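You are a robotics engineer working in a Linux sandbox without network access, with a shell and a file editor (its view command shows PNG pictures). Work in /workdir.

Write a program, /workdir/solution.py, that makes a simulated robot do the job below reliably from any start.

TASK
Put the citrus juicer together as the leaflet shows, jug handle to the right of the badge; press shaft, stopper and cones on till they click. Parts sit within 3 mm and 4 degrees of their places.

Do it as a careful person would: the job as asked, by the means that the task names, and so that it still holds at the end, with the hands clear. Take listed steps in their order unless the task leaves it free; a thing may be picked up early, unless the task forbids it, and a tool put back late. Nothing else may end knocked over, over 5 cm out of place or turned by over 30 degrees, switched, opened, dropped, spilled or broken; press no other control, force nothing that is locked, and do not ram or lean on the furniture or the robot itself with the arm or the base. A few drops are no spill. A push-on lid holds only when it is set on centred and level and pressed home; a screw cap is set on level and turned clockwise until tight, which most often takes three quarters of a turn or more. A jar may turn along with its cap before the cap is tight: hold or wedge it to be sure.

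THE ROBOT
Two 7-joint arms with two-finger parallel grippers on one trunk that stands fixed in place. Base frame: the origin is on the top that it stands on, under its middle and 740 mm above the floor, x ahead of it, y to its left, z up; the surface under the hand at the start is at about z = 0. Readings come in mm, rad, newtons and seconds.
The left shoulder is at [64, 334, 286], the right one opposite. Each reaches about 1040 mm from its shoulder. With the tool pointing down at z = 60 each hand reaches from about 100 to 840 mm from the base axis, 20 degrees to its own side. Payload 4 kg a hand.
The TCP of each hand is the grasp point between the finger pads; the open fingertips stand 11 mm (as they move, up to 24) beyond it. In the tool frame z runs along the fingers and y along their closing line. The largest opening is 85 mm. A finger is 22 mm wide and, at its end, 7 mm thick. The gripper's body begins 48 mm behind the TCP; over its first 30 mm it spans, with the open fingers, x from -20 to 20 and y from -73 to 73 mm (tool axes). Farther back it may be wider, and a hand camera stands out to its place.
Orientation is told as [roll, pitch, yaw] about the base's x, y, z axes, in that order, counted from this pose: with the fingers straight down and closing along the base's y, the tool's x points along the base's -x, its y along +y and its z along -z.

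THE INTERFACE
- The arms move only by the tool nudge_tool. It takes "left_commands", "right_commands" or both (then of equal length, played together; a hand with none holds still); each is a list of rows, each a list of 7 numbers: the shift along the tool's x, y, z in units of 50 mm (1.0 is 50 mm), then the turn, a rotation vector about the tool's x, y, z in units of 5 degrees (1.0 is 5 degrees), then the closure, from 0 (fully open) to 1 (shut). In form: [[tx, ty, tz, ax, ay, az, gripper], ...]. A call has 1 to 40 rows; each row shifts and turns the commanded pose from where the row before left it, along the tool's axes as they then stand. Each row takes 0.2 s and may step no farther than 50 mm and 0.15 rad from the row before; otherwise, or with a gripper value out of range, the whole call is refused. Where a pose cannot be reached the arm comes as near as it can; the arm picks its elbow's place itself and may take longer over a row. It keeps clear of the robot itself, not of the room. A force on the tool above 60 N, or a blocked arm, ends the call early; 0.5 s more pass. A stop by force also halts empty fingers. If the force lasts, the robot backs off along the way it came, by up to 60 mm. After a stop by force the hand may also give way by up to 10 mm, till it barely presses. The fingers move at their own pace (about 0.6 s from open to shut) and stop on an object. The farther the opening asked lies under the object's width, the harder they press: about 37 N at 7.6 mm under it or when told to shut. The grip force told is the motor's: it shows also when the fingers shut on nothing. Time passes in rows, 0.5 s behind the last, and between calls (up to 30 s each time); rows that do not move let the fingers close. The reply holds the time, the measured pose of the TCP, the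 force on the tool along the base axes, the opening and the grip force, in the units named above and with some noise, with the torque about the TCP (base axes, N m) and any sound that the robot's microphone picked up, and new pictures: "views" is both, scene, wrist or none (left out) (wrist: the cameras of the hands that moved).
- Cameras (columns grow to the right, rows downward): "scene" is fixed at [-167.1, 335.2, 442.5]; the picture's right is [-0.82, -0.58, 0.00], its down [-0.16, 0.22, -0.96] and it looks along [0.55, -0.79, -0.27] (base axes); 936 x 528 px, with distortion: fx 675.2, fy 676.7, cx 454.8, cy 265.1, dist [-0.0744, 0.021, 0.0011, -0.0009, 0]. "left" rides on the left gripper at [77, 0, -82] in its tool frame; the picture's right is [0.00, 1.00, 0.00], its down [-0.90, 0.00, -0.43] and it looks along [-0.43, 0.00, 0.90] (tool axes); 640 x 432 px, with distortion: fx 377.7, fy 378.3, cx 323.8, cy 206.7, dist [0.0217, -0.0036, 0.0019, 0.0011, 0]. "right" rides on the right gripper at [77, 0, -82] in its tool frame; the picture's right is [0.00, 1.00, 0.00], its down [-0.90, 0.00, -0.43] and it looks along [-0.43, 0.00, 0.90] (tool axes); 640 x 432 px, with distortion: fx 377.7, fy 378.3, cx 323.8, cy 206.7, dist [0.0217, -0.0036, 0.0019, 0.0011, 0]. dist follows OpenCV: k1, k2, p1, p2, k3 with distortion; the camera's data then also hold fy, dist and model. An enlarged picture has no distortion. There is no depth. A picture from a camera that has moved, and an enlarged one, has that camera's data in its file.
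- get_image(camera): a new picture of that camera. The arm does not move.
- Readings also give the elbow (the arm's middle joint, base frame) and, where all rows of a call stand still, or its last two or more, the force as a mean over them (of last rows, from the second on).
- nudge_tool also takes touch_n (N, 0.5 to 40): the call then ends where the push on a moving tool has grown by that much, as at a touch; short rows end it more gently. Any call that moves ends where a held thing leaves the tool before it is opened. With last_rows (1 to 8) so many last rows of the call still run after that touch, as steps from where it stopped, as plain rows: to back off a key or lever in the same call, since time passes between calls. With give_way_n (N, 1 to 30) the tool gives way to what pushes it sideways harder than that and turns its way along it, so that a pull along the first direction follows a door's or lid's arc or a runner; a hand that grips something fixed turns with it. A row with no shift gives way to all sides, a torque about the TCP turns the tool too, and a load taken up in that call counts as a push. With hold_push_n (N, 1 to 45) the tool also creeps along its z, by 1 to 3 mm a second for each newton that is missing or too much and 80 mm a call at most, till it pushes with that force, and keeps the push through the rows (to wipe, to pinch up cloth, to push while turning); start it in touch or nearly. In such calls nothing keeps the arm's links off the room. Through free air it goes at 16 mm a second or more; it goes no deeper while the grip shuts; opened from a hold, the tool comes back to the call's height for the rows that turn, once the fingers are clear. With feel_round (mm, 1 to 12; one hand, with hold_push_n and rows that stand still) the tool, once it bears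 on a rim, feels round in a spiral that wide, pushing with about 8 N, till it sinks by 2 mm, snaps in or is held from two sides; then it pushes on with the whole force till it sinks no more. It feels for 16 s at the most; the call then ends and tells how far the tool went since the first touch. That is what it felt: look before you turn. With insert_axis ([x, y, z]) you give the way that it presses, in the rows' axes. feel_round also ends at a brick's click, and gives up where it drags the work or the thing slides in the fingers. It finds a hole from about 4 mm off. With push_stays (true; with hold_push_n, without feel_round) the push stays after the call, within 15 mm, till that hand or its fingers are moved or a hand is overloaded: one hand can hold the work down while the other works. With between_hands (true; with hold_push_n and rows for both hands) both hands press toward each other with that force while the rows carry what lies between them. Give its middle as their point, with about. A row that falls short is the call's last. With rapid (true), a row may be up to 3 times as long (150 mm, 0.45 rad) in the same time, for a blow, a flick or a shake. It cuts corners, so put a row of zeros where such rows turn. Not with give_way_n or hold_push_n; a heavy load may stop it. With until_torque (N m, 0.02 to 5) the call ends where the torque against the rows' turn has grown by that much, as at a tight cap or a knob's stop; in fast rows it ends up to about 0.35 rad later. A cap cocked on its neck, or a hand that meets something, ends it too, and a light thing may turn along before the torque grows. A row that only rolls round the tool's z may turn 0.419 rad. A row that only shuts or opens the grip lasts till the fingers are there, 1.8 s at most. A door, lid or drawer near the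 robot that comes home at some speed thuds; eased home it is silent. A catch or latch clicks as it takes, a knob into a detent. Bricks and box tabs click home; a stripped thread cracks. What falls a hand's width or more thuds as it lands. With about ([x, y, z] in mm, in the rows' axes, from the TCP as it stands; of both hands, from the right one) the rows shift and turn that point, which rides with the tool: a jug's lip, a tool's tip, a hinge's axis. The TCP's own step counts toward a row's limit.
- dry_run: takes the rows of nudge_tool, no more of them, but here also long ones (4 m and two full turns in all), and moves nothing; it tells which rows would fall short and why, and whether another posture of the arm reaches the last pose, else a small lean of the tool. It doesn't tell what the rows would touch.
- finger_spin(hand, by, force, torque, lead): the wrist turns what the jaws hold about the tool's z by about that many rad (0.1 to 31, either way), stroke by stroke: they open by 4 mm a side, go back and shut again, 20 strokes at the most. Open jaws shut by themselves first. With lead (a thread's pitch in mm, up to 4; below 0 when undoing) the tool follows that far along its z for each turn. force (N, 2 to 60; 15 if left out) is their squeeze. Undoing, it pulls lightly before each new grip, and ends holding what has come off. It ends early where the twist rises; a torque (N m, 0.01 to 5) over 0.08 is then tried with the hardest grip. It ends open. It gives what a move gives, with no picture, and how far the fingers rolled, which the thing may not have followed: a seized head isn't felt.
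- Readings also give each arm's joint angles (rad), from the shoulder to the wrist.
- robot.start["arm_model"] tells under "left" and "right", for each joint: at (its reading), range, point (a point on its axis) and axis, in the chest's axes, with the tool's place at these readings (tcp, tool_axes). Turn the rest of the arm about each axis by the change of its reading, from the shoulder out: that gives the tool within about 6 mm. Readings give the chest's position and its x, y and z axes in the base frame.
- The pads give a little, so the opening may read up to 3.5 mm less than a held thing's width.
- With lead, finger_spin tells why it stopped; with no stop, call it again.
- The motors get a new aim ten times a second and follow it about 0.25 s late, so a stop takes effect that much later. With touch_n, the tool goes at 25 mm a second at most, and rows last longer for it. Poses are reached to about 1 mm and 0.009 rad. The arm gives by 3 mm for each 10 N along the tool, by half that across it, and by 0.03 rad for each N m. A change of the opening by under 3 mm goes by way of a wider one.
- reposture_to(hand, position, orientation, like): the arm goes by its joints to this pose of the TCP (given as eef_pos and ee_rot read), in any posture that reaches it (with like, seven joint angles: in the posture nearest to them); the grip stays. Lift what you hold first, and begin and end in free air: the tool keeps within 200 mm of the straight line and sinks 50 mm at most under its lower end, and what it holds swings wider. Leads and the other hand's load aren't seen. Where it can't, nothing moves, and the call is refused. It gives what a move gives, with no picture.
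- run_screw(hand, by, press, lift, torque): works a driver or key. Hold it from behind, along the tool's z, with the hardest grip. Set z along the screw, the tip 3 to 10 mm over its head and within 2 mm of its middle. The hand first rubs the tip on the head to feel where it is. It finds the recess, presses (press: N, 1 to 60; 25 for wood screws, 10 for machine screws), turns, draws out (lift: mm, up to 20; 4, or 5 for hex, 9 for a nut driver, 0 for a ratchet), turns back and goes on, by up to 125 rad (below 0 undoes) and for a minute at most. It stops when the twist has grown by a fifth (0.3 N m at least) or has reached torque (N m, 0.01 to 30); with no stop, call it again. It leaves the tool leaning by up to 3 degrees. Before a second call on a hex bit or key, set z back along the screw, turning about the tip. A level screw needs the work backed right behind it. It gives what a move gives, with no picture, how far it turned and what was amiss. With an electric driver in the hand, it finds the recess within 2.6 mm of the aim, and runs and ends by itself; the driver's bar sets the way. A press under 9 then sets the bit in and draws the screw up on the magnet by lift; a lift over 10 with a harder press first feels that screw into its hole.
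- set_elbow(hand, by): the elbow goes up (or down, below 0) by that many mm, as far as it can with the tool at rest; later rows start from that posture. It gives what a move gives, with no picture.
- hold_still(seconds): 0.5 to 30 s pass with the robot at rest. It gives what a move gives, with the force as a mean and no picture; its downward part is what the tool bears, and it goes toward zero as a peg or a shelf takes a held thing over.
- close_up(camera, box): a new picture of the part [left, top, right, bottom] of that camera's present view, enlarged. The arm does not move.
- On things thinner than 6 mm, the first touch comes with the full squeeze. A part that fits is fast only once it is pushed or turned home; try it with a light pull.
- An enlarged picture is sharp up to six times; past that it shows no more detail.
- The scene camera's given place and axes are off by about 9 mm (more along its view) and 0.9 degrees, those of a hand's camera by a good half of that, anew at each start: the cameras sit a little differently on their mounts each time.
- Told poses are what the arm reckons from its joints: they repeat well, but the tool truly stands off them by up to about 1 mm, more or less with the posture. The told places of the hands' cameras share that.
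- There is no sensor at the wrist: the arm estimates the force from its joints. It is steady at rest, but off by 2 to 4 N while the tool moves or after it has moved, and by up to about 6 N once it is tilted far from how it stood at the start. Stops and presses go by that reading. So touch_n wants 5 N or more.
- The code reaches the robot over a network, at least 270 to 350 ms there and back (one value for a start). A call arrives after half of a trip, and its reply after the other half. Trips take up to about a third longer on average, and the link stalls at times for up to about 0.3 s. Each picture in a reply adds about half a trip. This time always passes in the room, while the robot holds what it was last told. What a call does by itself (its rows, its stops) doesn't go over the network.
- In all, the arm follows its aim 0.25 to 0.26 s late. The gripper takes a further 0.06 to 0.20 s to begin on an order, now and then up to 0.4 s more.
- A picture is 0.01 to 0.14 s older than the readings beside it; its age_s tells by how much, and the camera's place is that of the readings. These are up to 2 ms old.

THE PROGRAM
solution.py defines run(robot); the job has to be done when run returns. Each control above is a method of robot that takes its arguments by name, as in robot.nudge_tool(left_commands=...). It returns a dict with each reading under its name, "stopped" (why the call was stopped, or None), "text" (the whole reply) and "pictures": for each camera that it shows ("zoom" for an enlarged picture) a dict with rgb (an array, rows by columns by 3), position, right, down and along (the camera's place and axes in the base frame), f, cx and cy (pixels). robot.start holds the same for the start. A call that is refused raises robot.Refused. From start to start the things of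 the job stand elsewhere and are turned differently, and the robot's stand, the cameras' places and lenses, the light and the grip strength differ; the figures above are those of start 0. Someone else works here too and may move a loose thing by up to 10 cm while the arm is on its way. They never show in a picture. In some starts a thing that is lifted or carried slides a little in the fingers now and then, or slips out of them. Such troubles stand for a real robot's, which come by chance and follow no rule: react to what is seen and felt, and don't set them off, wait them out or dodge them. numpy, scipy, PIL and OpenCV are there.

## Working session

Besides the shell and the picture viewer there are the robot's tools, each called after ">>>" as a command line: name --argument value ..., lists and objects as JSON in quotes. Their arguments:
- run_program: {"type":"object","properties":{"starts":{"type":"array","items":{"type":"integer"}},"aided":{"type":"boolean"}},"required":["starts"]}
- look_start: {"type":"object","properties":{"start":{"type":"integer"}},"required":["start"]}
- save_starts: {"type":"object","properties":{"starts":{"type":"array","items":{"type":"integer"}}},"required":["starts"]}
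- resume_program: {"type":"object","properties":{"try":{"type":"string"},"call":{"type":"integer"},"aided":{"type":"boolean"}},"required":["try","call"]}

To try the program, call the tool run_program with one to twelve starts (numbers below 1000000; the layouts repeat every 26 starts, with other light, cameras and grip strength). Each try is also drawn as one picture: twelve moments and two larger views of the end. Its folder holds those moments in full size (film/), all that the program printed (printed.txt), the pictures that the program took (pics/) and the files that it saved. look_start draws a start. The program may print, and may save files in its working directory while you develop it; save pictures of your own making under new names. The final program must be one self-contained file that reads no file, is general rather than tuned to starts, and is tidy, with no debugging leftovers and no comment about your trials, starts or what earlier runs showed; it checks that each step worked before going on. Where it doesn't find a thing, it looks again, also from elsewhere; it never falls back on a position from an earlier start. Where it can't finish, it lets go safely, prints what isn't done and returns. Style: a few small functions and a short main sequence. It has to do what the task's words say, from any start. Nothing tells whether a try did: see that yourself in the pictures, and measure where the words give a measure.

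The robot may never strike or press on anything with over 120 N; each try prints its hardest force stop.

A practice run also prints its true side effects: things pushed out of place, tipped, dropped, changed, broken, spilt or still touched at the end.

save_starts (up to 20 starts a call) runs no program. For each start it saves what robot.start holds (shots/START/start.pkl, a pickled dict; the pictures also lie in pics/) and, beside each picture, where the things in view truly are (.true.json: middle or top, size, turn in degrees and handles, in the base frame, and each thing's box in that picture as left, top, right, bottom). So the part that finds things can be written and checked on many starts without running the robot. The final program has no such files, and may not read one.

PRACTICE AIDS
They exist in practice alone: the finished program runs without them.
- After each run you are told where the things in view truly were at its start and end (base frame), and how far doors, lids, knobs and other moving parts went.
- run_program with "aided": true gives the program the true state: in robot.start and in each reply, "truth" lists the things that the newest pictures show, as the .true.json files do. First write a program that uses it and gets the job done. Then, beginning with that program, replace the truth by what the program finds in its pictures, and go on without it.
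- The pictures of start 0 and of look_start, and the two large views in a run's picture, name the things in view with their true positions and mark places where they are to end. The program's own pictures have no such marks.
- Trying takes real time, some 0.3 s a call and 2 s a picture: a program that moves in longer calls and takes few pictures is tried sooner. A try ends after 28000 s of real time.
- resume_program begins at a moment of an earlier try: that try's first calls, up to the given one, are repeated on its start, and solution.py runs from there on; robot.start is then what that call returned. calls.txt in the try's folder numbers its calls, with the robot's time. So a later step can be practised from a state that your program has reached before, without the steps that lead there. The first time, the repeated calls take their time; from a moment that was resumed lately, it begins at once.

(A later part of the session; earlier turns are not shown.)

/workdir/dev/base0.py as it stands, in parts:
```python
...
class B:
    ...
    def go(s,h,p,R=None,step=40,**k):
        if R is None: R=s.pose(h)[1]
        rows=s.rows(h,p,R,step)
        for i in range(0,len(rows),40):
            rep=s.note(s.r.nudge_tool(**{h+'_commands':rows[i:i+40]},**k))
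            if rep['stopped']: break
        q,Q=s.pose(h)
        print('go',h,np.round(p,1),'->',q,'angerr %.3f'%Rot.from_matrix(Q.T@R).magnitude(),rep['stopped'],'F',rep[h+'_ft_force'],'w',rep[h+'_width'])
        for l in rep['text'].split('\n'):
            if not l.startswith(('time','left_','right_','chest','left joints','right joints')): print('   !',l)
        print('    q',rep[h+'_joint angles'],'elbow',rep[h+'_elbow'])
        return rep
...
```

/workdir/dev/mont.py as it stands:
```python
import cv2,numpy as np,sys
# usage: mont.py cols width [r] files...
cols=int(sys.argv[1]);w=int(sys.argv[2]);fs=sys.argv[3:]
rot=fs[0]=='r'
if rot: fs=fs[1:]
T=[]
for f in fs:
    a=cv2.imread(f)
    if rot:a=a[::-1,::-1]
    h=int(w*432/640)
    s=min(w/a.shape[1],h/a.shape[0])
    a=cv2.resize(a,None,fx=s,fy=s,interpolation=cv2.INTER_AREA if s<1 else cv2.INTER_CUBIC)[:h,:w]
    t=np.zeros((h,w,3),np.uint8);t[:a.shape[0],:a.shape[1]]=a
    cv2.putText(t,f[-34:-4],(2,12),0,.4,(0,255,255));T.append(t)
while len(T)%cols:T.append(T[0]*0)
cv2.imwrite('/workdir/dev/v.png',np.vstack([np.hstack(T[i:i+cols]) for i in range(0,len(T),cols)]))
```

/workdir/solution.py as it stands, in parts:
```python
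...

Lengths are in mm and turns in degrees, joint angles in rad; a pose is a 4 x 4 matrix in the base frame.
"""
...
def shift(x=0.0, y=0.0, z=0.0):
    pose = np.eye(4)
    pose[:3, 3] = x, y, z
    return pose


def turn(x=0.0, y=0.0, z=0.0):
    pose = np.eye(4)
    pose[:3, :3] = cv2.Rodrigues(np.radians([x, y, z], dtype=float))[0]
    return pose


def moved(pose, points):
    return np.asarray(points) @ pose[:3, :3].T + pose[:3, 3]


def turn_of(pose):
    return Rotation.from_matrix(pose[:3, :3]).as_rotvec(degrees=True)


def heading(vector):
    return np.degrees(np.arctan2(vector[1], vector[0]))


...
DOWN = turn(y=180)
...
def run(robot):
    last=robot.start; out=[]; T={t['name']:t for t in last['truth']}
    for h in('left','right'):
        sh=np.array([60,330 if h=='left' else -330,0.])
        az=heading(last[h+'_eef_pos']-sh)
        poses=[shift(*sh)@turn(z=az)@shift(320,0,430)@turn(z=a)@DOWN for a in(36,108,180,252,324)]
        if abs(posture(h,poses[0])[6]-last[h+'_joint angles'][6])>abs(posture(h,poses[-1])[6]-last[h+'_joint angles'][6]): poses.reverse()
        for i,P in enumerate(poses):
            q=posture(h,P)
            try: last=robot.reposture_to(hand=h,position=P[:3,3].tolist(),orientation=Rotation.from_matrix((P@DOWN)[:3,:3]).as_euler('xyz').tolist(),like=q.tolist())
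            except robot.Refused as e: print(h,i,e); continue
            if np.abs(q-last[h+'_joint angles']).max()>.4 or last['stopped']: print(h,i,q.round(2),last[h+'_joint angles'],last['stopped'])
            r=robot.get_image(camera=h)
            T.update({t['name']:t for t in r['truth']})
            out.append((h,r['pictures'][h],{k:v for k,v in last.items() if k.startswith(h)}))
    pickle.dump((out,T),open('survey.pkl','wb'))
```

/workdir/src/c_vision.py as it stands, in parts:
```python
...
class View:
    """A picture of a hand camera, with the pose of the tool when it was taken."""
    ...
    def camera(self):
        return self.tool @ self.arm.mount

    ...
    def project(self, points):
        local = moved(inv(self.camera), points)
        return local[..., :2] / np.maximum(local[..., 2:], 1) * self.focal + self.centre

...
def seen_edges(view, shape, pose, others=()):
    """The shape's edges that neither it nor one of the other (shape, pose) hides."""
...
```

```bash
cd /workdir && ls runs/006_start1 | head -80; ls runs/002_start1 runs/002_start1/pics runs/004_start1 runs/005_start1; python dev/tab.py | head -60
```

```text
calls.txt
dust_cover0.pkl
dust_cover0.png
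dust_cover0_w.pkl
dust_cover0_w.png
dust_cover1.pkl
dust_cover1.png
dust_cover1_w.pkl
dust_cover1_w.png
dust_cover2.pkl
dust_cover2.png
dust_cover2_w.pkl
dust_cover2_w.png
film
film.png
fine_juice_sieve0_w.pkl
fine_juice_sieve0_w.png
juice_jug0.pkl
juice_jug0.png
juice_jug0_w.pkl
juice_jug0_w.png
juice_jug1.pkl
juice_jug1.png
juice_jug1_w.pkl
juice_jug1_w.png
juice_jug2.pkl
juice_jug2.png
juice_jug2_w.pkl
juice_jug2_w.png
juicer_base0.pkl
juicer_base0.png
juicer_base0_w.pkl
juicer_base0_w.png
juicer_base1.pkl
juicer_base1.png
juicer_base1_w.pkl
juicer_base1_w.png
juicer_base2.pkl
juicer_base2.png
juicer_base2_w.pkl
juicer_base2_w.png
large_reamer_cone0.pkl
large_reamer_cone0.png
large_reamer_cone0_w.pkl
large_reamer_cone0_w.png
large_reamer_cone1.pkl
large_reamer_cone1.png
large_reamer_cone1_w.pkl
large_reamer_cone1_w.png
large_reamer_cone2.pkl
large_reamer_cone2.png
large_reamer_cone2_w.pkl
large_reamer_cone2_w.png
leaf.pkl
leaf.png
panel00.pkl
panel00.png
panel01.pkl
panel01.png
panel02.pkl
panel02.png
panel03.pkl
panel03.png
panel10.pkl
panel10.png
panel11.pkl
panel11.png
panel12.pkl
panel12.png
panel13.pkl
panel13.png
panel20.pkl
panel20.png
panel21.pkl
panel21.png
panel22.pkl
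panel22.png
panel23.pkl
panel23.png
pics
runs/002_start1:
pics

runs/002_start1/pics:
000_left.json
000_left.png
000_right.json
000_right.png
000_scene.json
000_scene.png

runs/004_start1:
calls.txt
film
film.png
leaf.pkl
leaf.png
leaf0.pkl
leaf0.png
leaf1.pkl
leaf1.png
leaf2.pkl
leaf2.png
leaf3.pkl
leaf3.png
leaf_scene.pkl
leaf_scene.png
pics
printed.txt
solution.py

runs/005_start1:
calls.txt
film
film.png
leaf.pkl
leaf.png
leaf0.pkl
leaf0.png
leaf1.pkl
leaf1.png
leaf2.pkl
leaf2.png
leaf3.pkl
leaf3.png
leaf_scene.pkl
leaf_scene.png
pics
printed.txt
solution.py
0 L [457.7, -39.7, 372.1] [0.0, 0.0, -0.002] R [208.8, -781.8, 296.9] [-0.002, 0.0, -0.002] cam [-167.1  335.2  442.5] [ 0.5534 -0.7869 -0.273 ]
    jubase 315,-660,-90 | jujug 255,-877,-50 | jusiev 231,-473,-3 | pustra 436,-329,73 | puwipe 449,-641,110 | ducove 453,-896,-97 | drshaf 368,-469,125 | spstop 488,-1059,-55 | recone 280,-324,166 | recone 343,-1061,62
[('juicer base', [138.0, 138.0, 70.0]), ('juice jug', [188.0, 120.0, 70.0]), ('fine juice sieve', [126.0, 126.0, 27.0]), ('pulp strainer', [118.0, 118.0, 34.0]), ('pulp wiper', [90.0, 26.0, 16.0]), ('dust cover', [126.0, 126.0, 73.0]), ('drive shaft', [28.0, 28.0, 104.0]), ('spout stopper', [22.0, 22.0, 22.0]), ('small reamer cone', [52.0, 52.0, 40.0]), ('large reamer cone', [58.0, 58.0, 53.0])]
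1 L [362.1, 102.2, 372.6] [-0.004, 0.0, -0.005] R [456.3, -294.0, 344.5] [0.004, 0.002, 0.0] cam [ 86.1 767.6 448.7] [ 0.3729 -0.8688 -0.3259]
    jubase 273,-177,-115 | jujug 217,-454,96 | jusiev 250,20,144 | pustra 457,195,-139 | puwipe 434,-170,-83 | ducove 438,-377,-106 | drshaf 305,211,130 | spstop 461,79,13 | recone 423,-30,-81 | recone 479,-534,-24 | juleaf 629,-160,-90
[('juicer base', [138.0, 138.0, 70.0]), ('juice jug', [188.0, 120.0, 70.0]), ('fine juice sieve', [126.0, 126.0, 27.0]), ('pulp strainer', [118.0, 118.0, 34.0]), ('pulp wiper', [90.0, 26.0, 16.0]), ('dust cover', [126.0, 126.0, 73.0]), ('drive shaft', [28.0, 28.0, 104.0]), ('spout stopper', [22.0, 22.0, 22.0]), ('small reamer cone', [52.0, 52.0, 40.0]), ('large reamer cone', [58.0, 58.0, 53.0]), ('juicer leaflet', [420.0, 193.0, 265.0])]
2 L [459.8, -22.7, 374.1] [-0.001, -0.002, 0.002] R [449.2, -437.4, 354.9] [0.0, -0.002, 0.0] cam [-646.6   39.3  362.2] [ 0.9693 -0.1343 -0.206 ]
    jubase 214,-204,-50 | jujug 325,-416,178 | jusiev 131,-60,-45 | pustra 204,211,-142 | puwipe 372,-70,25 | ducove 492,-241,72 | drshaf 331,-161,-154 | spstop 513,-390,175 | recone 120,89,-135 | recone 633,-334,-46 | juleaf 487,49,-45
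[('juicer base', [138.0, 138.0, 70.0]), ('juice jug', [188.0, 120.0, 70.0]), ('fine juice sieve', [126.0, 126.0, 27.0]), ('pulp strainer', [118.0, 118.0, 34.0]), ('pulp wiper', [90.0, 26.0, 16.0]), ('dust cover', [126.0, 126.0, 73.0]), ('drive shaft', [28.0, 28.0, 104.0]), ('spout stopper', [22.0, 22.0, 22.0]), ('small reamer cone', [52.0, 52.0, 40.0]), ('large reamer cone', [58.0, 58.0, 53.0]), ('juicer leaflet', [420.0, 193.0, 265.0])]
3 L [430.8, 616.7, 319.5] [0.0, -0.001, -0.002] R [372.7, 53.3, 330.3] [-0.002, 0.003, -0.003] cam [  2.6 994.2 541.4] [ 0.3359 -0.8255 -0.4536]
    jubase 212,129,-156 | jujug 133,-121,91 | jusiev 216,422,79 | pustra 394,302,-89 | puwipe 375,150,58 | ducove 337,-71,-56 | drshaf 341,409,33 | spstop 288,307,-158 | recone 542,373,149 | recone 464,-233,18 | juleaf 579,90,-90
4 L [485.2, 244.5, 311.2] [0.0, 0.0, 0.0] R [438.4, -138.0, 297.7] [-0.001, 0.002, 0.0] cam [ 63.1 696.7 536.7] [ 0.2194 -0.8498 -0.4793]
    jubase 337,-177,87 | jusiev 145,58,-83 | pustra 365,82,-92 | puwipe 460,-58,-179 | ducove 458,-391,-91 | drshaf 456,187,38 | spstop 303,-16,144 | recone 343,203,-54 | juleaf 629,-160,-90
5 L [459.5, -11.1, 373.0] [0.0, 0.0, -0.002] R [61.9, -676.6, 367.2] [0.0, 0.0, 0.0] cam [-210.5  674.   607.6] [ 0.369  -0.8757 -0.3114]
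    jubase 268,-689,-95 | jujug 154,-948,109 | jusiev 297,-517,-96 | pustra 466,-409,-133 | puwipe 493,-684,-87 | ducove 399,-911,-117 | drshaf 409,-608,169 | spstop 387,-790,156 | recone 209,-394,116 | recone 301,-1166,-69
6 L [455.9, -55.0, 372.4] [0.0, 0.0, -0.002] R [430.7, -503.5, 354.3] [0.0, -0.002, 0.0] cam [-418.1  631.8  638.9] [ 0.5665 -0.7288 -0.3846]
    jubase 316,-367,-87 | jujug 262,-554,12 | jusiev 181,-137,94 | pustra 397,-146,-53 | puwipe 448,-371,-103 | ducove 452,-570,-83 | drshaf 436,-456,-78 | spstop 525,-740,143 | recone 313,6,170 | juleaf 634,-356,-89
7 L [540.8, -51.3, 291.2] [0.0, 0.0, 0.0] R [375.0, -440.2, 355.6] [0.0, 0.0, 0.002] cam [-910.6   55.6  523. ] [ 0.9394 -0.1604 -0.303 ]
    jubase 232,-242,-48 | jujug 339,-403,-44 | jusiev 106,-137,131 | pustra 158,96,-19 | puwipe 380,-156,56 | ducove 490,-267,-48 | drshaf 165,-57,126 | spstop 415,-513,167 | recone 5,-214,-143 | recone 625,-449,155 | juleaf 500,-20,-45
8 L [455.9, -61.5, 372.2] [0.0, 0.0, -0.002] R [403.5, -451.7, 299.7] [0.0, 0.0, -0.002] cam [-167.1  289.4  504.3] [ 0.5529 -0.7087 -0.4383]
    jubase 358,-379,-73 | jujug 111,-525,-64 | jusiev 200,-149,141 | pustra 390,-183,-115 | puwipe 483,-391,-96 | ducove 628,-638,164 | drshaf 225,-346,-126 | spstop 495,-542,-84 | recone 473,-37,-158 | recone 472,-746,177 | juleaf 625,-270,-91
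9 L [365.5, 88.5, 337.6] [-0.002, -0.002, 0.0] R [465.6, -280.3, 363.1] [0.0, -0.002, 0.0] cam [-581.6    3.4  471.5] [ 0.925  -0.1339 -0.3555]
    jubase 279,-189,-46 | jujug 317,-447,-126 | jusiev 126,-92,-71 | pustra 214,60,-37 | puwipe 342,-40,70 | ducove 463,-251,-63 | drshaf 227,223,140 | spstop 424,-89,-130 | recone 98,173,0 | recone 580,-478,-30 | juleaf 452,85,-45
10 L [437.1, 431.4, 311.7] [0.0, 0.0, -0.003] R [375.7, 20.5, 345.5] [0.001, 0.0, -0.002] cam [-271.  1574.1  436.5] [ 0.356  -0.9181 -0.1741]
    jubase 285,79,-69 | jujug 176,-135,-177 | jusiev 208,339,107 | pustra 457,248,-85 | puwipe 444,-9,-1 | ducove 425,-193,-99 | drshaf 436,115,95 | spstop 438,48,-58 | recone 367,386,-153 | recone 338,-325,-92 | juleaf 638,68,-91
11 L [429.1, 163.8, 345.7] [0.0, 0.0, -0.003] R [474.9, -264.7, 263.7] [0.0, -0.002, -0.002] cam [ -13.9   44.2 1050.9] [ 0.2852 -0.1285 -0.9498]
    jubase 309,-164,-89 | jujug 322,-566,-7 | jusiev 181,12,52 | pustra 442,56,-108 | puwipe 488,-214,107 | ducove 305,-391,151 | drshaf 330,115,8 | spstop 463,-385,68 | recone 406,195,41 | recone 560,-489,9 | juleaf 630,-175,-90
12 L [457.1, -47.8, 373.2] [0.0, 0.0, 0.0] R [206.4, -781.6, 286.7] [0.0, 0.0, 0.0] cam [-957.4 1281.9  749.1] [ 0.5463 -0.7921 -0.2722]
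    jubase 207,-546,-176 | jujug 210,-804,52 | jusiev 290,-374,5 | pustra 446,-333,-82 | puwipe 455,-500,-105 | ducove 423,-784,-112 | drshaf 341,-624,148 | spstop 474,-655,10 | recone 277,-241,-140 | recone 252,-1009,-32
13 L [421.4, 519.0, 324.5] [0.0, 0.0, 0.0] R [374.3, 36.8, 328.3] [0.0, 0.0, -0.002] cam [-359.1 1158.9  465. ] [ 0.5482 -0.7965 -0.2549]
    jubase 272,48,-76 | jujug 201,-145,160 | jusiev 245,269,105 | pustra 432,271,-85 | puwipe 466,60,52 | ducove 406,-222,-78 | drshaf 412,145,159 | spstop 478,-25,144 | recone 364,401,67 | juleaf 629,40,-90
14 L [543.3, -17.1, 302.0] [0.0, 0.0, 0.0] R [467.4, -534.7, 320.0] [0.0, 0.0, -0.002] cam [-475.2  598.4  432.4] [ 0.6192 -0.7477 -0.24  ]
    jubase 277,-510,3 | jujug 108,-701,79 | jusiev 249,-117,-95 | pustra 349,-317,-174 | puwipe 420,-473,-165 | ducove 437,-631,-93 | drshaf 463,-309,-64 | spstop 244,-384,167 | recone 377,-138,-33 | recone 469,-752,-87 | juleaf 633,-431,-90
15 L [417.0, 523.2, 272.0] [0.0, 0.003, 0.001] R [375.8, 18.7, 288.8] [0.0, 0.0, -0.002] cam [-109.9  900.8  501.2] [ 0.4213 -0.8251 -0.3764]
    jubase 313,41,-91 | jusiev 139,184,-158 | pustra 450,197,-82 | puwipe 291,174,38 | ducove 402,-118,-84 | drshaf 434,48,-101 | spstop 476,-241,-80 | recone 407,339,135 | recone 418,-308,-161 | juleaf 632,32,-90
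16 L [429.7, 429.9, 269.5] [0.0, 0.002, 0.0] R [376.1, 8.2, 303.5] [-0.002, -0.001, 0.0] cam [ -77.6  117.9 1116.1] [ 0.2472 -0.1093 -0.9628]
    jubase 175,-13,-115 | jujug 208,-310,-88 | jusiev 181,210,17 | pustra 345,209,-86 | puwipe 365,80,-93 | ducove 360,-215,-90 | drshaf 351,-34,-116 | spstop 203,-177,137 | recone 314,362,67 | recone 310,-460,-23 | juleaf 538,-29,-91
17 L [403.7, 438.0, 285.8] [0.0, -0.002, -0.002] R [375.8, -12.4, 360.5] [0.0, 0.0, 0.0] cam [-800.1  939.8  513.2] [ 0.7574 -0.5979 -0.2623]
    jubase 215,40,-90 | jujug 169,-158,-127 | jusiev 45,167,-105 | pustra 254,305,-82 | puwipe 335,46,87 | ducove 356,-154,-89 | drshaf 390,16,-175 | spstop 87,10,-168 | recone 401,404,25 | recone 383,-334,-29 | juleaf 533,56,-91
18 L [377.1, 510.9, 365.6] [0.002, -0.001, -0.002] R [373.1, 51.4, 241.6] [-0.002, 0.0, -0.002] cam [-261.8 1270.5  488.8] [ 0.3739 -0.8822 -0.2862]
    jubase 230,94,-102 | jujug 192,-137,-156 | jusiev 253,325,-174 | pustra 401,312,-91 | puwipe 403,38,-82 | ducove 392,-95,-86 | spstop 384,174,148 | recone 354,463,-31 | juleaf 579,90,-90
19 L [456.8, -51.5, 363.1] [0.0, 0.002, 0.0] R [338.1, -523.1, 347.4] [0.0, 0.0, 0.0] cam [-672.5 1073.2  551.6] [ 0.5777 -0.7853 -0.2226]
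    jubase 299,-356,-96 | jujug 204,-666,53 | jusiev 184,-97,143 | pustra 409,-140,-170 | puwipe 227,-234,-6 | ducove 460,-565,-90 | drshaf 337,-475,-168 | spstop 486,-426,-134 | recone 502,32,47 | recone 379,-728,11 | juleaf 637,-329,-89
20 L [392.1, 513.0, 308.4] [0.0, 0.0, 0.0] R [451.0, 87.3, 302.6] [0.001, 0.0, 0.0] cam [-86.5 968.5 442.6] [ 0.3978 -0.8556 -0.3312]
    jubase 239,99,-174 | jujug 246,-101,-170 | jusiev 199,302,18 | pustra 405,282,-59 | puwipe 448,59,-18 | ducove 451,-121,-97 | drshaf 366,109,-47 | spstop 524,-289,-86 | recone 403,420,-26 | recone 338,-259,-113 | juleaf 634,21,-91
21 L [459.5, -14.3, 373.2] [-0.002, 0.0, 0.0] R [433.2, -525.7, 359.2] [0.0, 0.0, 0.0] cam [-1417.3    71.2   490.7] [ 0.974  -0.1266 -0.1881]
    jubase 210,-245,-40 | jujug 319,-437,119 | jusiev 92,-117,150 | pustra 233,229,-109 | puwipe 344,-111,114 | ducove 492,-251,-70 | drshaf 260,6,95 | spstop 359,-303,101 | recone 113,132,78 | recone 599,-342,94 | juleaf 487,49,-45
22 L [504.7, 200.8, 264.8] [0.0, 0.0, 0.0] R [438.0, -139.1, 332.6] [0.002, 0.0, 0.0] cam [-833.  2209.   944.1] [ 0.4291 -0.855  -0.2914]
    jubase 267,-168,111 | jujug 280,-419,112 | jusiev 261,45,170 | pustra 434,64,-90 | puwipe 405,-75,105 | ducove 460,-365,-90 | drshaf 462,180,169 | spstop 494,-170,137 | recone 311,174,-149 | recone 318,-593,126 | juleaf 634,-130,-91
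23 L [369.4, -70.1, 373.0] [0.0, 0.0, -0.002] R [167.3, -662.0, 337.2] [0.002, 0.0, 0.0] cam [-171.4  270.6  460.1] [ 0.5516 -0.7841 -0.2845]
    jubase 289,-672,161 | jujug 255,-951,103 | jusiev 234,-478,-116 | pustra 411,-455,-91 | puwipe 461,-619,-105 | ducove 440,-858,-102 | drshaf 350,-287,144 | spstop 216,-788,-6 | recone 443,-307,-3 | recone 482,-1008,-85
24 L [480.7, 538.8, 320.1] [-0.002, -0.002, 0.002] R [376.1, 12.5, 282.5] [0.0, 0.0, 0.0] cam [ -82.2 1239.8  623.4] [ 0.3587 -0.852  -0.3814]
    jubase 322,61,-89 | jujug 288,-133,85 | jusiev 271,365,-58 | pustra 440,310,-90 | puwipe 424,1,90 | ducove 443,-150,-82 | drshaf 434,171,70 | spstop 316,200,69 | recone 551,385,-163 | recone 496,-316,-68 | juleaf 629,90,-90
25 L [458.4, -38.9, 372.2] [0.0, 0.0, 0.0] R [169.6, -662.6, 365.3] [0.0, 0.0, 0.0] cam [-176.6  317.9  390.2] [ 0.5764 -0.7872 -0.2193]
    jubase 315,-658,-87 | jujug 183,-893,94 | jusiev 226,-471,-178 | pustra 535,-323,97 | puwipe 446,-737,-92 | ducove 366,-890,109 | drshaf 433,-596,75 | spstop 481,-943,123 | recone 341,-314,83 | recone 252,-1039,93
{'juicer leaflet', 'juicer base', 'pasta press base', 'small reamer cone', 'three-armed plate', 'fine juice sieve', 'large reamer cone', 'spout stopper', 'pasta press leaflet', 'thumb nut', 'pulp wiper', 'dust cover', 'press spindle', 'spindle holder', 'drive shaft', 'juice jug', 'pulp strainer', 'wooden leg'}
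```

View /workdir/start0/pics/000_scene.png

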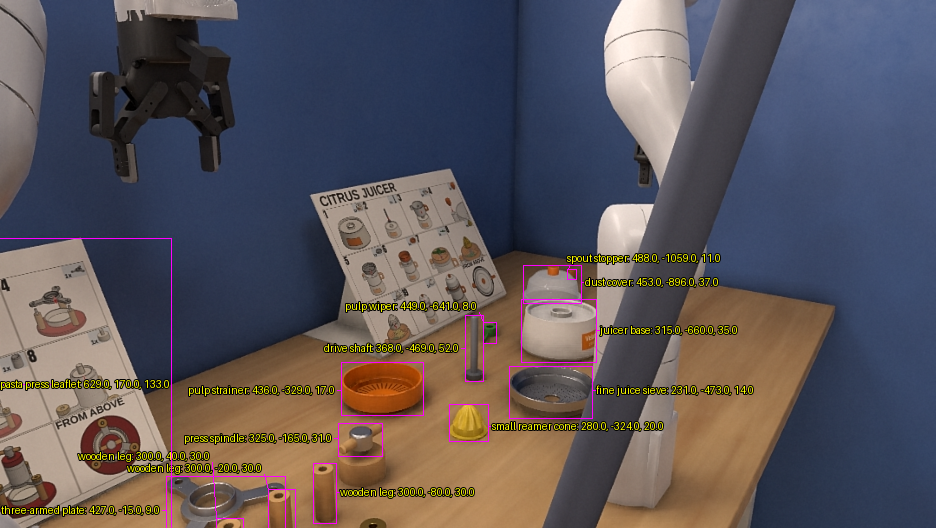

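```bash
cd /workdir && ls runs/007_start1/*1.png; python dev/mont.py 4 400 r runs/006_start1/{juicer_base,juice_jug,dust_cover,large_reamer_cone}1.png runs/007_start1/*[a-z]1.png runs/006_start1/juice_jug{0,2}.png && cp dev/v.png dev/v1.png && python dev/mont.py 4 400 r runs/006_start1/panel*.png
```

```text
runs/007_start1/drive_shaft1.png
runs/007_start1/fine_juice_sieve1.png
runs/007_start1/pulp_strainer1.png
runs/007_start1/small_reamer_cone1.png
runs/007_start1/spout_stopper1.png
```

View /workdir/dev/v1.png

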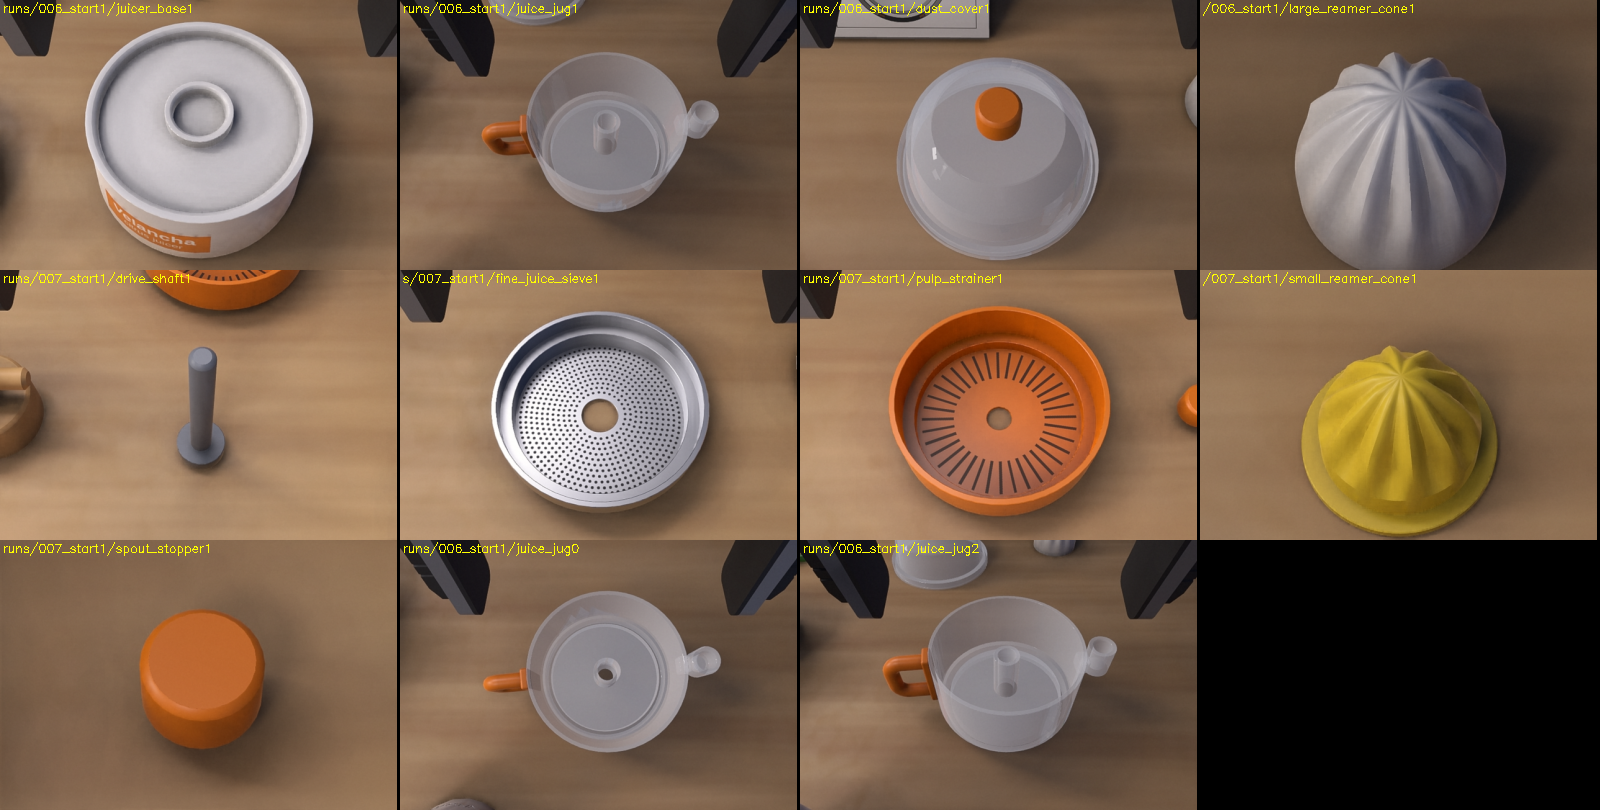

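View /workdir/dev/v.png

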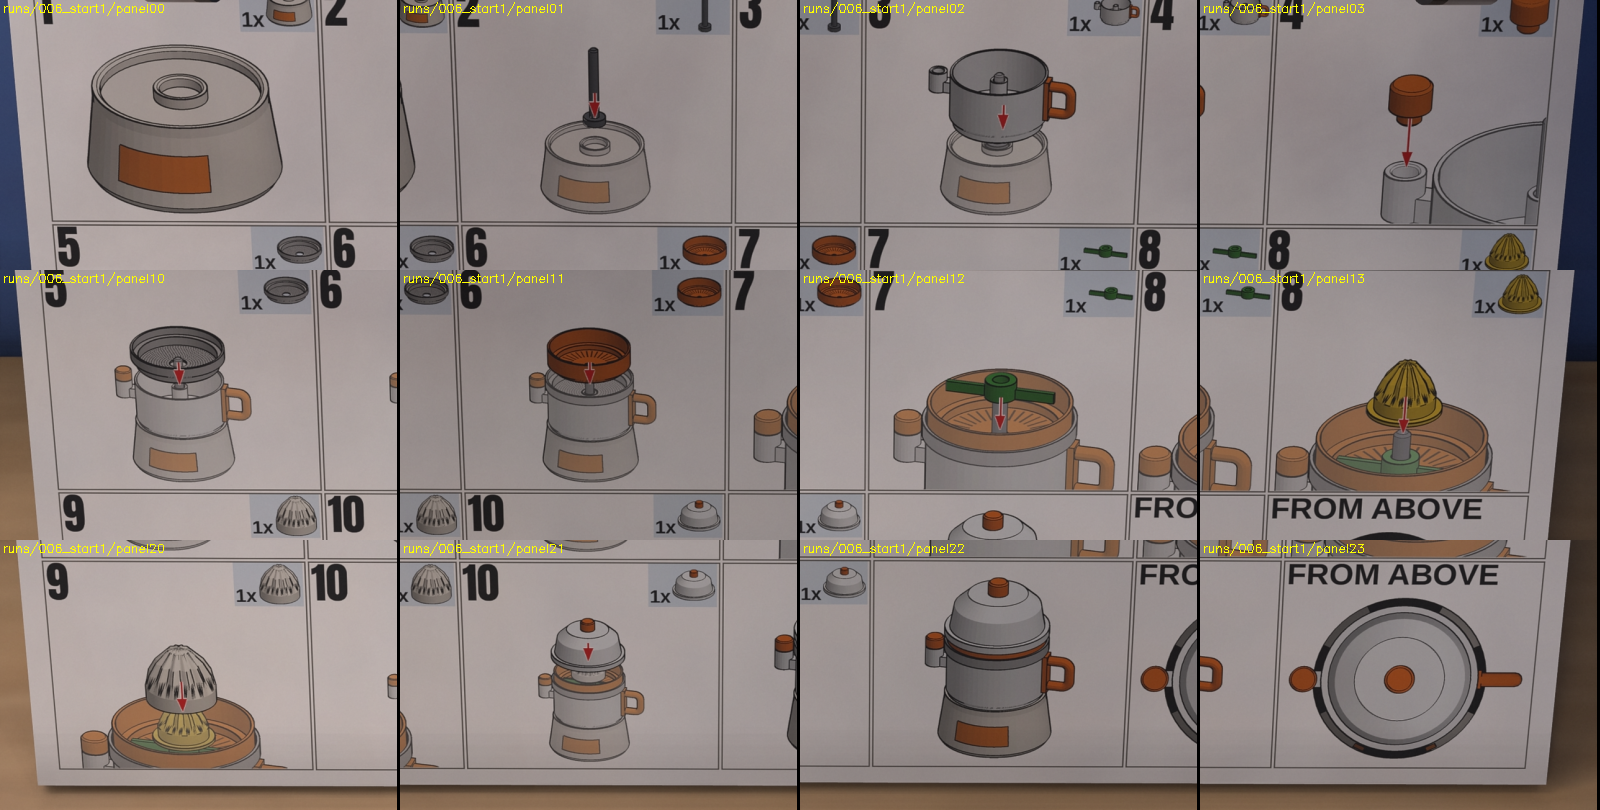

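```bash
cd /workdir && cat > src/d_arm.py <<'EOF'
# ---------------------------------------------------------------- the arms

UPPER_ARM, FOREARM, HAND = 420.8, 314.4, 309.5


class Arm:
    """One arm with its gripper and its camera."""

    def __init__(self, robot, side):
        self.robot, self.side, self.mount, self.closure = robot, side, MOUNT, 0.0
        self.shoulder = np.array([60, 330 if side == "left" else -330, 286.0])
        self.signs = np.array((-1, 1, 1, 1, 1, 1, 1) if side == "left" else (1, 1, -1, 1, -1, 1, -1))
        self.note(robot.start)

    def note(self, reply):
        position, angles, self.force, self.opening, joints = (
            np.array(reply[f"{self.side}_{key}"]) for key in ("eef_pos", "ee_rot", "ft_force", "width", "joint angles"))
        self.pose = shift(*position) @ turn(*Rotation.from_euler("xyz", angles).as_rotvec(degrees=True)) @ DOWN
        self.joints = joints * self.signs
        return reply

    def posture(self, pose):
        """The joint angles that reach the pose with the elbow up, or None."""
        wrist = moved(pose, (0, 0, -HAND)) - self.shoulder
        if not 260 < norm(wrist) < 722:
            return None
        elbow = np.arccos((wrist @ wrist - UPPER_ARM ** 2 - FOREARM ** 2) / (2 * UPPER_ARM * FOREARM))
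        swing = np.arctan2(wrist[1], wrist[0])
        lean = np.arctan2(norm(wrist[:2]), wrist[2]) - np.arcsin(FOREARM * np.sin(elbow) / norm(wrist))
        hand = Rotation.from_euler("ZY", [swing, lean + elbow]).inv() * Rotation.from_matrix(pose[:3, :3] * (-1, -1, 1))
        joints = np.r_[swing, lean, 0, elbow, hand.as_euler("ZYZ")]
        return joints if joints[5] < 1.98 and np.abs(joints).max() < 2.9 else None

    def travel(self, pose):
        """Goes to the pose by the joints."""
        angles = Rotation.from_matrix((pose @ DOWN)[:3, :3]).as_euler("xyz")
        return self.note(self.robot.reposture_to(hand=self.side, position=pose[:3, 3].tolist(), orientation=angles.tolist(),
                                                 like=(self.posture(pose) * self.signs).tolist()))

    def play(self, rows, **options):
        rows = [[*map(float, row), self.closure] for row in rows]
        return self.note(self.robot.nudge_tool(**{f"{self.side}_commands": rows}, **options))

    def slide(self, pose, step=20, rest=2, **options):
        """Goes to the pose in a straight line."""
        change = inv(self.pose) @ pose
        count = int(min(max(norm(change[:3, 3]) / step, norm(turn_of(change)) / 5), 37)) + 1
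        way, spin = change[:3, 3] / count, turn_of(change) / count
        rows = [np.r_[moved(turn(*-i * spin), way) / 50, spin / 5] for i in range(count)]
        return self.play(rows + [np.zeros(6)] * rest, **options)

    def grip(self, opening):
        self.closure = float(np.clip(1 - opening / 85, 0, 1))
        return self.play(np.zeros((3, 6)))

    def look(self):
        return View(self.robot.get_image(camera=self.side)["pictures"][self.side], self)

    def zoom(self, points):
        """An enlarged picture that holds the points."""
        wide = self.robot.start["pictures"][self.side]
        local, size = moved(inv(self.pose @ self.mount), points), np.array(wide["rgb"].shape[1::-1])
        pixels = local[:, :2] / local[:, 2:] * wide["f"] + (wide["cx"], wide["cy"])
        box = np.r_[np.clip(pixels.min(0), 0, size - 40), np.clip(pixels.max(0), 40, size)]
        return View(self.robot.close_up(camera=self.side, box=box.astype(int).tolist())["pictures"]["zoom"], self)


EOF
cat > dev/dbg.py <<'EOF'
# ---- experiment helpers
import pickle, time
np.set_printoptions(suppress=True,precision=2,linewidth=200)
TR={}
class Spy:
    def __init__(s,r): s._r=r; s.start=r.start; s.Refused=r.Refused; s.n=0; s._t(r.start)
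    def _t(s,rep):
        for t in rep.get('truth') or []: TR[t['name']]=t
    def __getattr__(s,k):
        f=getattr(s._r,k)
        def g(**a):
            s.n+=1
            rep=f(**a); s._t(rep)
            h=a.get('hand') or ('left' if 'left_commands' in a else 'right' if 'right_commands' in a else None)
            if h and h+'_eef_pos' in rep:
                opt={x:y for x,y in a.items() if x not in('left_commands','right_commands','hand','position','orientation','like')}
                extra=[l for l in rep['text'].split('\n') if not l.startswith(('time','left_','right_','chest','left joints','right joints'))]
                print(f"#{s.n} t{rep['time']:.1f} {k[:5]} {h[0]}",rep[h+'_eef_pos'],rep[h+'_ee_rot'],'F',rep[h+'_ft_force'],'w',rep[h+'_width'],rep[h+'_gripper_force'],opt or '',rep['stopped'] or '',extra or '')
            return rep
        return g
def draw(v,items,name,others=()):
    k=2
    im=cv2.resize(np.uint8(np.clip(v.rgb[...,::-1]*1.15,0,255)),None,fx=k,fy=k)
    for sh,pose in items:
        pts,_=seen_edges(v,sh,pose,others)
        for u in v.project(moved(pose,pts)): cv2.circle(im,tuple(np.int32((u*k+(k-1)/2)*16).tolist()),20,(255,0,255),-1,16,4)
    cv2.imwrite(name+'.png',im)
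def keep(v,name,**more):
    d={k:x for k,x in v.__dict__.items() if k in('tool','opening','focal','centre','size')}
    pickle.dump(dict(d,rgb=v.rgb.astype(np.float16),mount=v.arm.mount,side=v.arm.side,T=dict(TR),**more),open(name+'.pkl','wb'))
    cv2.imwrite(name+'.png',np.uint8(v.rgb[...,::-1]))
def tr(part): 
    t=TR[part.name]; return t['centre'],t['yaw'],t['tilt'],t.get('foot_top_z')
def tpose(part):
    t=TR[part.name]; return shift(*t['centre'][:2])@turn(z=t['yaw'])@shift(-5.7 if part is JUG else 0)
EOF
cat > dev/e1.py <<'EOF'
def aim(point,yaw,dist,tilt=0):
    return shift(*point)@turn(z=yaw)@DOWN@turn(y=tilt)@shift(*-moved(MOUNT,(0,0,dist)))
def box(part,pose,m=8):
    r=part.shape.radius+m; a=np.arange(12)*np.pi/6
    return moved(pose,np.r_[[[r*np.cos(x),r*np.sin(x),z] for x in a for z in(0,part.shape.top)]])
def locate(arm,part,name):
    p=tpose(part); az=heading(p[:3,3]-arm.shoulder)
    arm.travel(aim(moved(p,(0,0,part.shape.top)),az+180,260))
    v=arm.zoom(box(part,p)); q,s=fit(v,part.shape,p,p,(3,3,0,0,0,2 if part.period else 0)); print(part.name,'fit',q[:3,3],heading(q[:,0]),s,tr(part)); draw(v,[(part.shape,q)],name)
    return q,az
def run(robot):
    robot=Spy(robot); arm=Arm(robot,'right')
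    m=np.array(M1); arm.mount=MOUNT@shift(*m[:3])@turn(*np.degrees(m[3:]/200))
    B,az=locate(arm,BASE,'base')
    print('-- small steps')
    for i in range(3): arm.play(np.zeros((2,6)))
    for d in (.3,.3,.3,.3,-.3,-.3,-.3,-.3,1,1,-2,5,-5): print(d,end=' ');arm.play([[d/50,0,0,0,0,0],[0]*6])
    for d in (.3,.3,.3,.3,-.3,-.3,-.3,-.3,1,1,-2,5,-5): print(d,end=' ');arm.play([[0,d/50,0,0,0,0],[0]*6])
    for d in (.3,.3,-.6,40,40,-40,-40): print(d,end=' ');arm.play([[0,0,d/50,0,0,0],[0]*6])
    print('-- touch base top')
    arm.grip(0)
    P=shift(*B[:2,3])@turn(z=az+180)@shift(38,0,62+24+10)@DOWN
    print(P[:3,3]); arm.slide(P); arm.slide(P)
    arm.slide(shift(z=-20)@P,step=2,touch_n=6); arm.play(np.zeros((3,6))); arm.play(np.zeros((3,6)))
    arm.play(np.zeros((5,6)),hold_push_n=25); arm.play(np.zeros((3,6))); arm.play([[0,0,-.2,0,0,0],[0]*6])
    arm.play([[0,0,.1,0,0,0]]*2+[[0]*6]*2); arm.play(np.zeros((3,6)));arm.play([[0,0,.1,0,0,0]]+[[0]*6]*2); arm.play(np.zeros((3,6))); arm.play(np.zeros((3,6)))
    arm.play([[0,0,-.4,0,0,0],[0]*6])
    arm.slide(shift(z=60)@P)
    for o in(85,70,50,30,20,10,5): print(o,end=' '); arm.grip(o)
EOF
cat > dev/mk.sh <<'EOF'
#!/bin/bash
# mk.sh experiment-file : builds solution.py from src + debugging helpers
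cd /workdir; cat src/[a-y]_*.py dev/dbg.py > solution.py
python -c "import numpy as np;print('M1=',np.load('dev/m1.npy').round(3).tolist())" >> solution.py
cat "$@" >> solution.py; python -m py_compile solution.py
EOF
chmod +x dev/mk.sh; dev/mk.sh dev/e1.py; grep M1= solution.py
```

```text
M1= [3.465, 1.254, 5.535, -0.357, -0.696, -0.962]
```

>>> run_program --starts '[1]' --aided true

```text
start 1: the program ran to its end; ended at 93 s after 61 calls; force stops 0; side effects: none; picture: runs/010_start1/film.png
truly, at the start (base frame, mm): juicer base middle [273.0, -177.0, 35.0], turned -115.0 degrees; juice jug middle [217.0, -454.0, 35.0], turned 96.0 degrees; fine juice sieve middle [250.0, 20.0, 14.0], turned 144.0 degrees; pulp strainer middle [457.0, 195.0, 17.0], turned -139.0 degrees; pulp wiper middle [434.0, -170.0, 8.0], turned -83.0 degrees; dust cover middle [438.0, -377.0, 37.0], turned -106.0 degrees; drive shaft middle [305.0, 211.0, 52.0], turned 130.0 degrees; spout stopper middle [461.0, 79.0, 11.0], turned 13.0 degrees; small reamer cone middle [423.0, -30.0, 20.0], turned -81.0 degrees; large reamer cone middle [479.0, -534.0, 27.0], turned -24.0 degrees; juicer leaflet middle [629.0, -160.0, 133.0], turned -90.0 degrees; press spindle middle [325.0, 335.0, 31.0], turned -90.0 degrees; spindle holder middle [325.0, 335.0, 15.0], turned -90.0 degrees
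truly, at the end (base frame, mm): juicer base middle [273.0, -177.0, 35.0], turned -115.0 degrees; juice jug middle [217.0, -454.0, 35.0], turned 96.0 degrees; fine juice sieve middle [250.0, 20.0, 14.0], turned 144.0 degrees; pulp strainer middle [457.0, 195.0, 17.0], turned -139.0 degrees; pulp wiper middle [434.0, -170.0, 8.0], turned -83.0 degrees; dust cover middle [438.0, -377.0, 37.0], turned -106.0 degrees; drive shaft middle [305.0, 211.0, 52.0], turned 130.0 degrees; spout stopper middle [461.0, 79.0, 11.0], turned 13.0 degrees; small reamer cone middle [423.0, -30.0, 20.0], turned -81.0 degrees; large reamer cone middle [479.0, -534.0, 27.0], turned -24.0 degrees; juicer leaflet middle [629.0, -160.0, 133.0], turned -90.0 degrees; press spindle middle [325.0, 335.0, 31.0], turned -90.0 degrees; spindle holder middle [325.0, 335.0, 15.0], turned -90.0 degrees
  -197.77   96.  ]
#40 t58.2 nudge r [241.7, -197.2, 95.7] [0.0, -0.003, -2.518] F [3.9, 0.8, -0.2] w 0.0 32.9   
#41 t59.6 nudge r [242.1, -198.1, 96.3] [0.003, 0.007, -2.518] F [1.7, 1.5, -0.2] w 0.0 32.1   
#42 t62.1 nudge r [241.3, -197.6, 85.8] [0.002, -0.002, -2.52] F [-2.3, 1.1, 0.2] w 0.0 30.2 {'touch_n': 6} stopped in row 8 (right hand): the force on the tool changed by as much as was asked; the commanded pose now lies on the row's line, as far along as the tool got ["stopped in row 8 (right hand): the force on the tool changed by as much as was asked; the commanded pose now lies on the row's line, as far along as the tool got"]
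#43 t63.5 nudge r [241.3, -197.6, 85.8] [0.002, -0.002, -2.52] F [-2.5, 0.9, -0.2] w 0.0 31.9   
#44 t64.9 nudge r [241.3, -197.6, 85.8] [0.002, -0.002, -2.52] F [-2.4, 0.6, -0.3] w 0.0 32.1   
#45 t66.7 nudge r [241.3, -197.6, 85.7] [0.002, 0.0, -2.52] F [-3.9, -2.0, 24.3] w 0.0 30.4 {'hold_push_n': 25}  
#46 t68.1 nudge r [241.3, -197.6, 85.7] [0.002, 0.0, -2.52] F [-3.9, -2.2, 24.2] w 0.0 29.7   
#47 t69.3 nudge r [241.5, -197.4, 87.4] [0.002, -0.002, -2.52] F [-0.9, 1.9, -0.7] w 0.0 32.1   
#48 t70.9 nudge r [241.5, -197.3, 85.5] [0.002, 0.0, -2.52] F [-4.2, -0.7, 24.4] w 0.0 30.1   
#49 t72.3 nudge r [241.5, -197.3, 85.5] [0.002, 0.0, -2.52] F [-4.2, -0.9, 24.5] w 0.0 29.7   
#50 t73.8 nudge r [241.5, -197.2, 85.5] [0.002, 0.0, -2.52] F [-5.9, -2.2, 39.6] w 0.0 29.4   
#51 t75.2 nudge r [241.5, -197.2, 85.5] [0.002, 0.0, -2.52] F [-6.0, -2.2, 39.5] w 0.0 29.8   
#52 t76.7 nudge r [241.5, -197.2, 85.5] [0.002, 0.0, -2.52] F [-6.1, -2.2, 39.7] w 0.0 30.5   
#53 t77.9 nudge r [241.2, -197.4, 92.3] [0.002, -0.002, -2.52] F [0.5, 0.3, 0.0] w 0.0 31.5   
#54 t79.9 nudge r [242.0, -197.8, 156.1] [0.0, -0.002, -2.52] F [1.1, 0.4, -2.4] w 0.0 31.8   
85 #55 t82.3 nudge r [242.0, -197.8, 155.9] [-0.007, 0.0, -2.518] F [0.0, 0.4, 1.8] w 85.2 0.1   
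70 #56 t84.2 nudge r [242.0, -197.8, 155.8] [-0.007, 0.0, -2.518] F [0.0, 0.0, 1.4] w 70.5 0.1   
50 #57 t86.0 nudge r [242.0, -197.8, 155.8] [-0.007, 0.0, -2.518] F [0.7, -0.4, 2.2] w 50.5 0.0   
30 #58 t87.8 nudge r [242.0, -197.8, 155.8] [-0.007, 0.0, -2.518] F [0.0, -0.3, 2.2] w 30.5 0.0   
20 #59 t89.5 nudge r [242.0, -197.8, 155.8] [-0.007, 0.0, -2.518] F [-0.1, 0.8, 1.7] w 20.5 0.0   
10 #60 t91.1 nudge r [242.0, -197.8, 155.8] [-0.007, 0.0, -2.518] F [-0.7, 0.6, 1.4] w 10.5 0.0   
5 #61 t92.8 nudge r [242.0, -197.8, 155.8] [-0.007, 0.0, -2.518] F [-1.1, 0.5, 1.3] w 4.5 0.1
```

```bash
cd /workdir && head -45 runs/010_start1/printed.txt | cut -c1-150
```

```text
#1 t8.1 repos r [301.5, -156.7, 222.7] [0.0, -0.002, -2.518] F [0.1, 0.3, -0.2] w 85.2 0.1   
juicer base fit [ 272.37 -175.6     0.  ] -115.00089178173411 0.898876404494382 ([273.0, -177.0, 35.0], -115.0, 0, [0.0, 70.0])
-- small steps
#3 t10.0 nudge r [301.6, -156.7, 222.7] [0.0, -0.002, -2.518] F [0.3, 0.0, -0.2] w 85.2 0.1   
#4 t11.3 nudge r [301.6, -156.7, 222.7] [0.0, -0.002, -2.518] F [0.7, 0.5, -0.4] w 85.2 0.1   
#5 t12.5 nudge r [301.6, -156.7, 222.7] [0.0, -0.002, -2.518] F [0.2, 0.0, 0.0] w 85.2 0.0   
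0.3 #6 t13.8 nudge r [301.6, -156.7, 222.7] [0.0, -0.002, -2.518] F [0.4, -0.7, 0.8] w 85.2 0.2   
0.3 #7 t15.0 nudge r [301.6, -156.7, 222.7] [0.0, -0.002, -2.518] F [0.5, -1.2, 0.7] w 85.2 0.1   
0.3 #8 t16.2 nudge r [302.3, -156.2, 222.5] [0.0, -0.003, -2.518] F [-0.9, -1.1, 0.5] w 85.2 0.0   
0.3 #9 t17.4 nudge r [302.3, -156.2, 222.6] [0.0, -0.002, -2.518] F [-0.1, 0.0, 0.4] w 85.2 0.0   
-0.3 #10 t18.6 nudge r [302.3, -156.2, 222.6] [0.0, -0.002, -2.518] F [0.2, -0.4, 0.2] w 85.2 0.1   
-0.3 #11 t19.8 nudge r [302.3, -156.2, 222.6] [0.0, -0.002, -2.518] F [0.3, -0.4, 0.3] w 85.2 0.1   
-0.3 #12 t21.3 nudge r [301.4, -156.6, 222.6] [0.0, -0.002, -2.518] F [-0.2, 0.1, 1.7] w 85.2 0.0   
-0.3 #13 t22.5 nudge r [301.4, -156.6, 222.5] [0.0, -0.002, -2.518] F [-0.4, 0.1, 1.4] w 85.2 0.0   
1 #14 t23.7 nudge r [302.4, -156.2, 222.6] [0.0, -0.003, -2.518] F [0.6, -0.5, 2.6] w 85.2 0.1   
1 #15 t24.9 nudge r [303.0, -155.8, 222.5] [0.0, -0.002, -2.518] F [0.5, 0.1, 0.8] w 85.2 0.0   
-2 #16 t26.1 nudge r [301.3, -156.7, 222.4] [0.0, -0.002, -2.518] F [-0.7, 1.0, -1.4] w 85.2 0.1   
5 #17 t27.3 nudge r [305.6, -153.5, 222.3] [0.0, -0.003, -2.518] F [-1.5, 1.0, -1.7] w 85.2 0.1   
-5 #18 t28.5 nudge r [301.1, -156.6, 222.4] [0.0, -0.002, -2.518] F [0.9, 0.2, -0.4] w 85.2 0.0   
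0.3 #19 t29.7 nudge r [301.2, -156.5, 222.3] [0.0, -0.002, -2.518] F [0.8, 0.4, -0.7] w 85.2 0.1   
0.3 #20 t30.9 nudge r [301.5, -157.6, 222.2] [0.0, -0.002, -2.518] F [-0.5, 0.8, 0.3] w 85.2 0.0   
0.3 #21 t32.2 nudge r [301.5, -157.5, 222.3] [0.0, -0.002, -2.518] F [-1.9, 1.7, 0.3] w 85.2 0.0   
0.3 #22 t33.5 nudge r [301.5, -157.5, 222.3] [0.0, -0.002, -2.518] F [-2.2, 2.2, 0.7] w 85.2 0.0   
-0.3 #23 t34.7 nudge r [301.5, -157.5, 222.3] [0.0, -0.002, -2.518] F [-1.9, 1.9, 1.4] w 85.2 0.0   
-0.3 #24 t35.9 nudge r [301.5, -157.5, 222.3] [0.0, -0.002, -2.518] F [-1.6, 1.9, 1.4] w 85.2 0.0   
-0.3 #25 t37.2 nudge r [301.5, -157.5, 222.3] [0.0, -0.002, -2.518] F [-1.2, 1.6, 0.4] w 85.2 0.1   
-0.3 #26 t38.4 nudge r [301.3, -156.5, 222.2] [0.0, -0.002, -2.518] F [-0.9, 1.7, 0.2] w 85.2 0.0   
1 #27 t39.6 nudge r [301.5, -157.4, 222.1] [0.0, -0.002, -2.518] F [0.2, 1.2, -1.2] w 85.2 0.1   
1 #28 t40.9 nudge r [302.9, -158.2, 222.1] [0.0, -0.003, -2.518] F [-1.1, -0.9, -0.9] w 85.2 0.0   
-2 #29 t42.1 nudge r [301.7, -157.0, 222.6] [0.0, -0.002, -2.518] F [-0.8, -2.4, 0.0] w 85.2 0.1   
5 #30 t43.3 nudge r [304.5, -160.5, 222.5] [0.0, -0.002, -2.518] F [-0.7, 1.0, -0.2] w 85.2 0.1   
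-5 #31 t44.6 nudge r [301.4, -156.6, 222.5] [0.0, -0.002, -2.518] F [0.4, 0.0, -0.7] w 85.2 0.1   
0.3 #32 t45.8 nudge r [301.4, -156.7, 222.5] [0.0, -0.002, -2.518] F [0.3, 0.3, -0.4] w 85.2 0.1   
0.3 #33 t47.0 nudge r [301.4, -156.7, 222.5] [0.0, -0.002, -2.518] F [0.9, 0.6, -1.6] w 85.2 0.1   
-0.6 #34 t48.3 nudge r [301.4, -156.7, 222.5] [0.0, -0.002, -2.518] F [0.7, 0.8, -1.4] w 85.2 0.1   
40 #35 t49.6 nudge r [301.1, -156.8, 182.2] [0.0, -0.003, -2.518] F [2.1, -2.3, 1.5] w 85.2 0.0   
40 #36 t50.8 nudge r [301.2, -156.8, 142.8] [0.0, -0.002, -2.518] F [1.0, -0.3, -1.6] w 85.2 0.0   
-40 #37 t52.0 nudge r [301.3, -156.5, 182.8] [0.0, -0.002, -2.518] F [0.1, 0.4, 0.0] w 85.2 0.0   
-40 #38 t53.3 nudge r [300.9, -156.7, 222.9] [0.0, -0.002, -2.518] F [1.3, 2.1, -0.3] w 85.2 0.2   
-- touch base top
#39 t55.4 nudge r [300.9, -156.7, 222.7] [0.0, -0.002, -2.518] F [1.3, 0.3, 0.0] w 0.0 32.4   
[ 241.5  -197.77   96.  ]
#40 t58.2 nudge r [241.7, -197.2, 95.7] [0.0, -0.003, -2.518] F [3.9, 0.8, -0.2] w 0.0 32.9   
#41 t59.6 nudge r [242.1, -198.1, 96.3] [0.003, 0.007, -2.518] F [1.7, 1.5, -0.2] w 0.0 32.1   
#42 t62.1 nudge r [241.3, -197.6, 85.8] [0.002, -0.002, -2.52] F [-2.3, 1.1, 0.2] w 0.0 30.2 {'touch_n': 6} stopped in row 8 (right hand): the force o
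```

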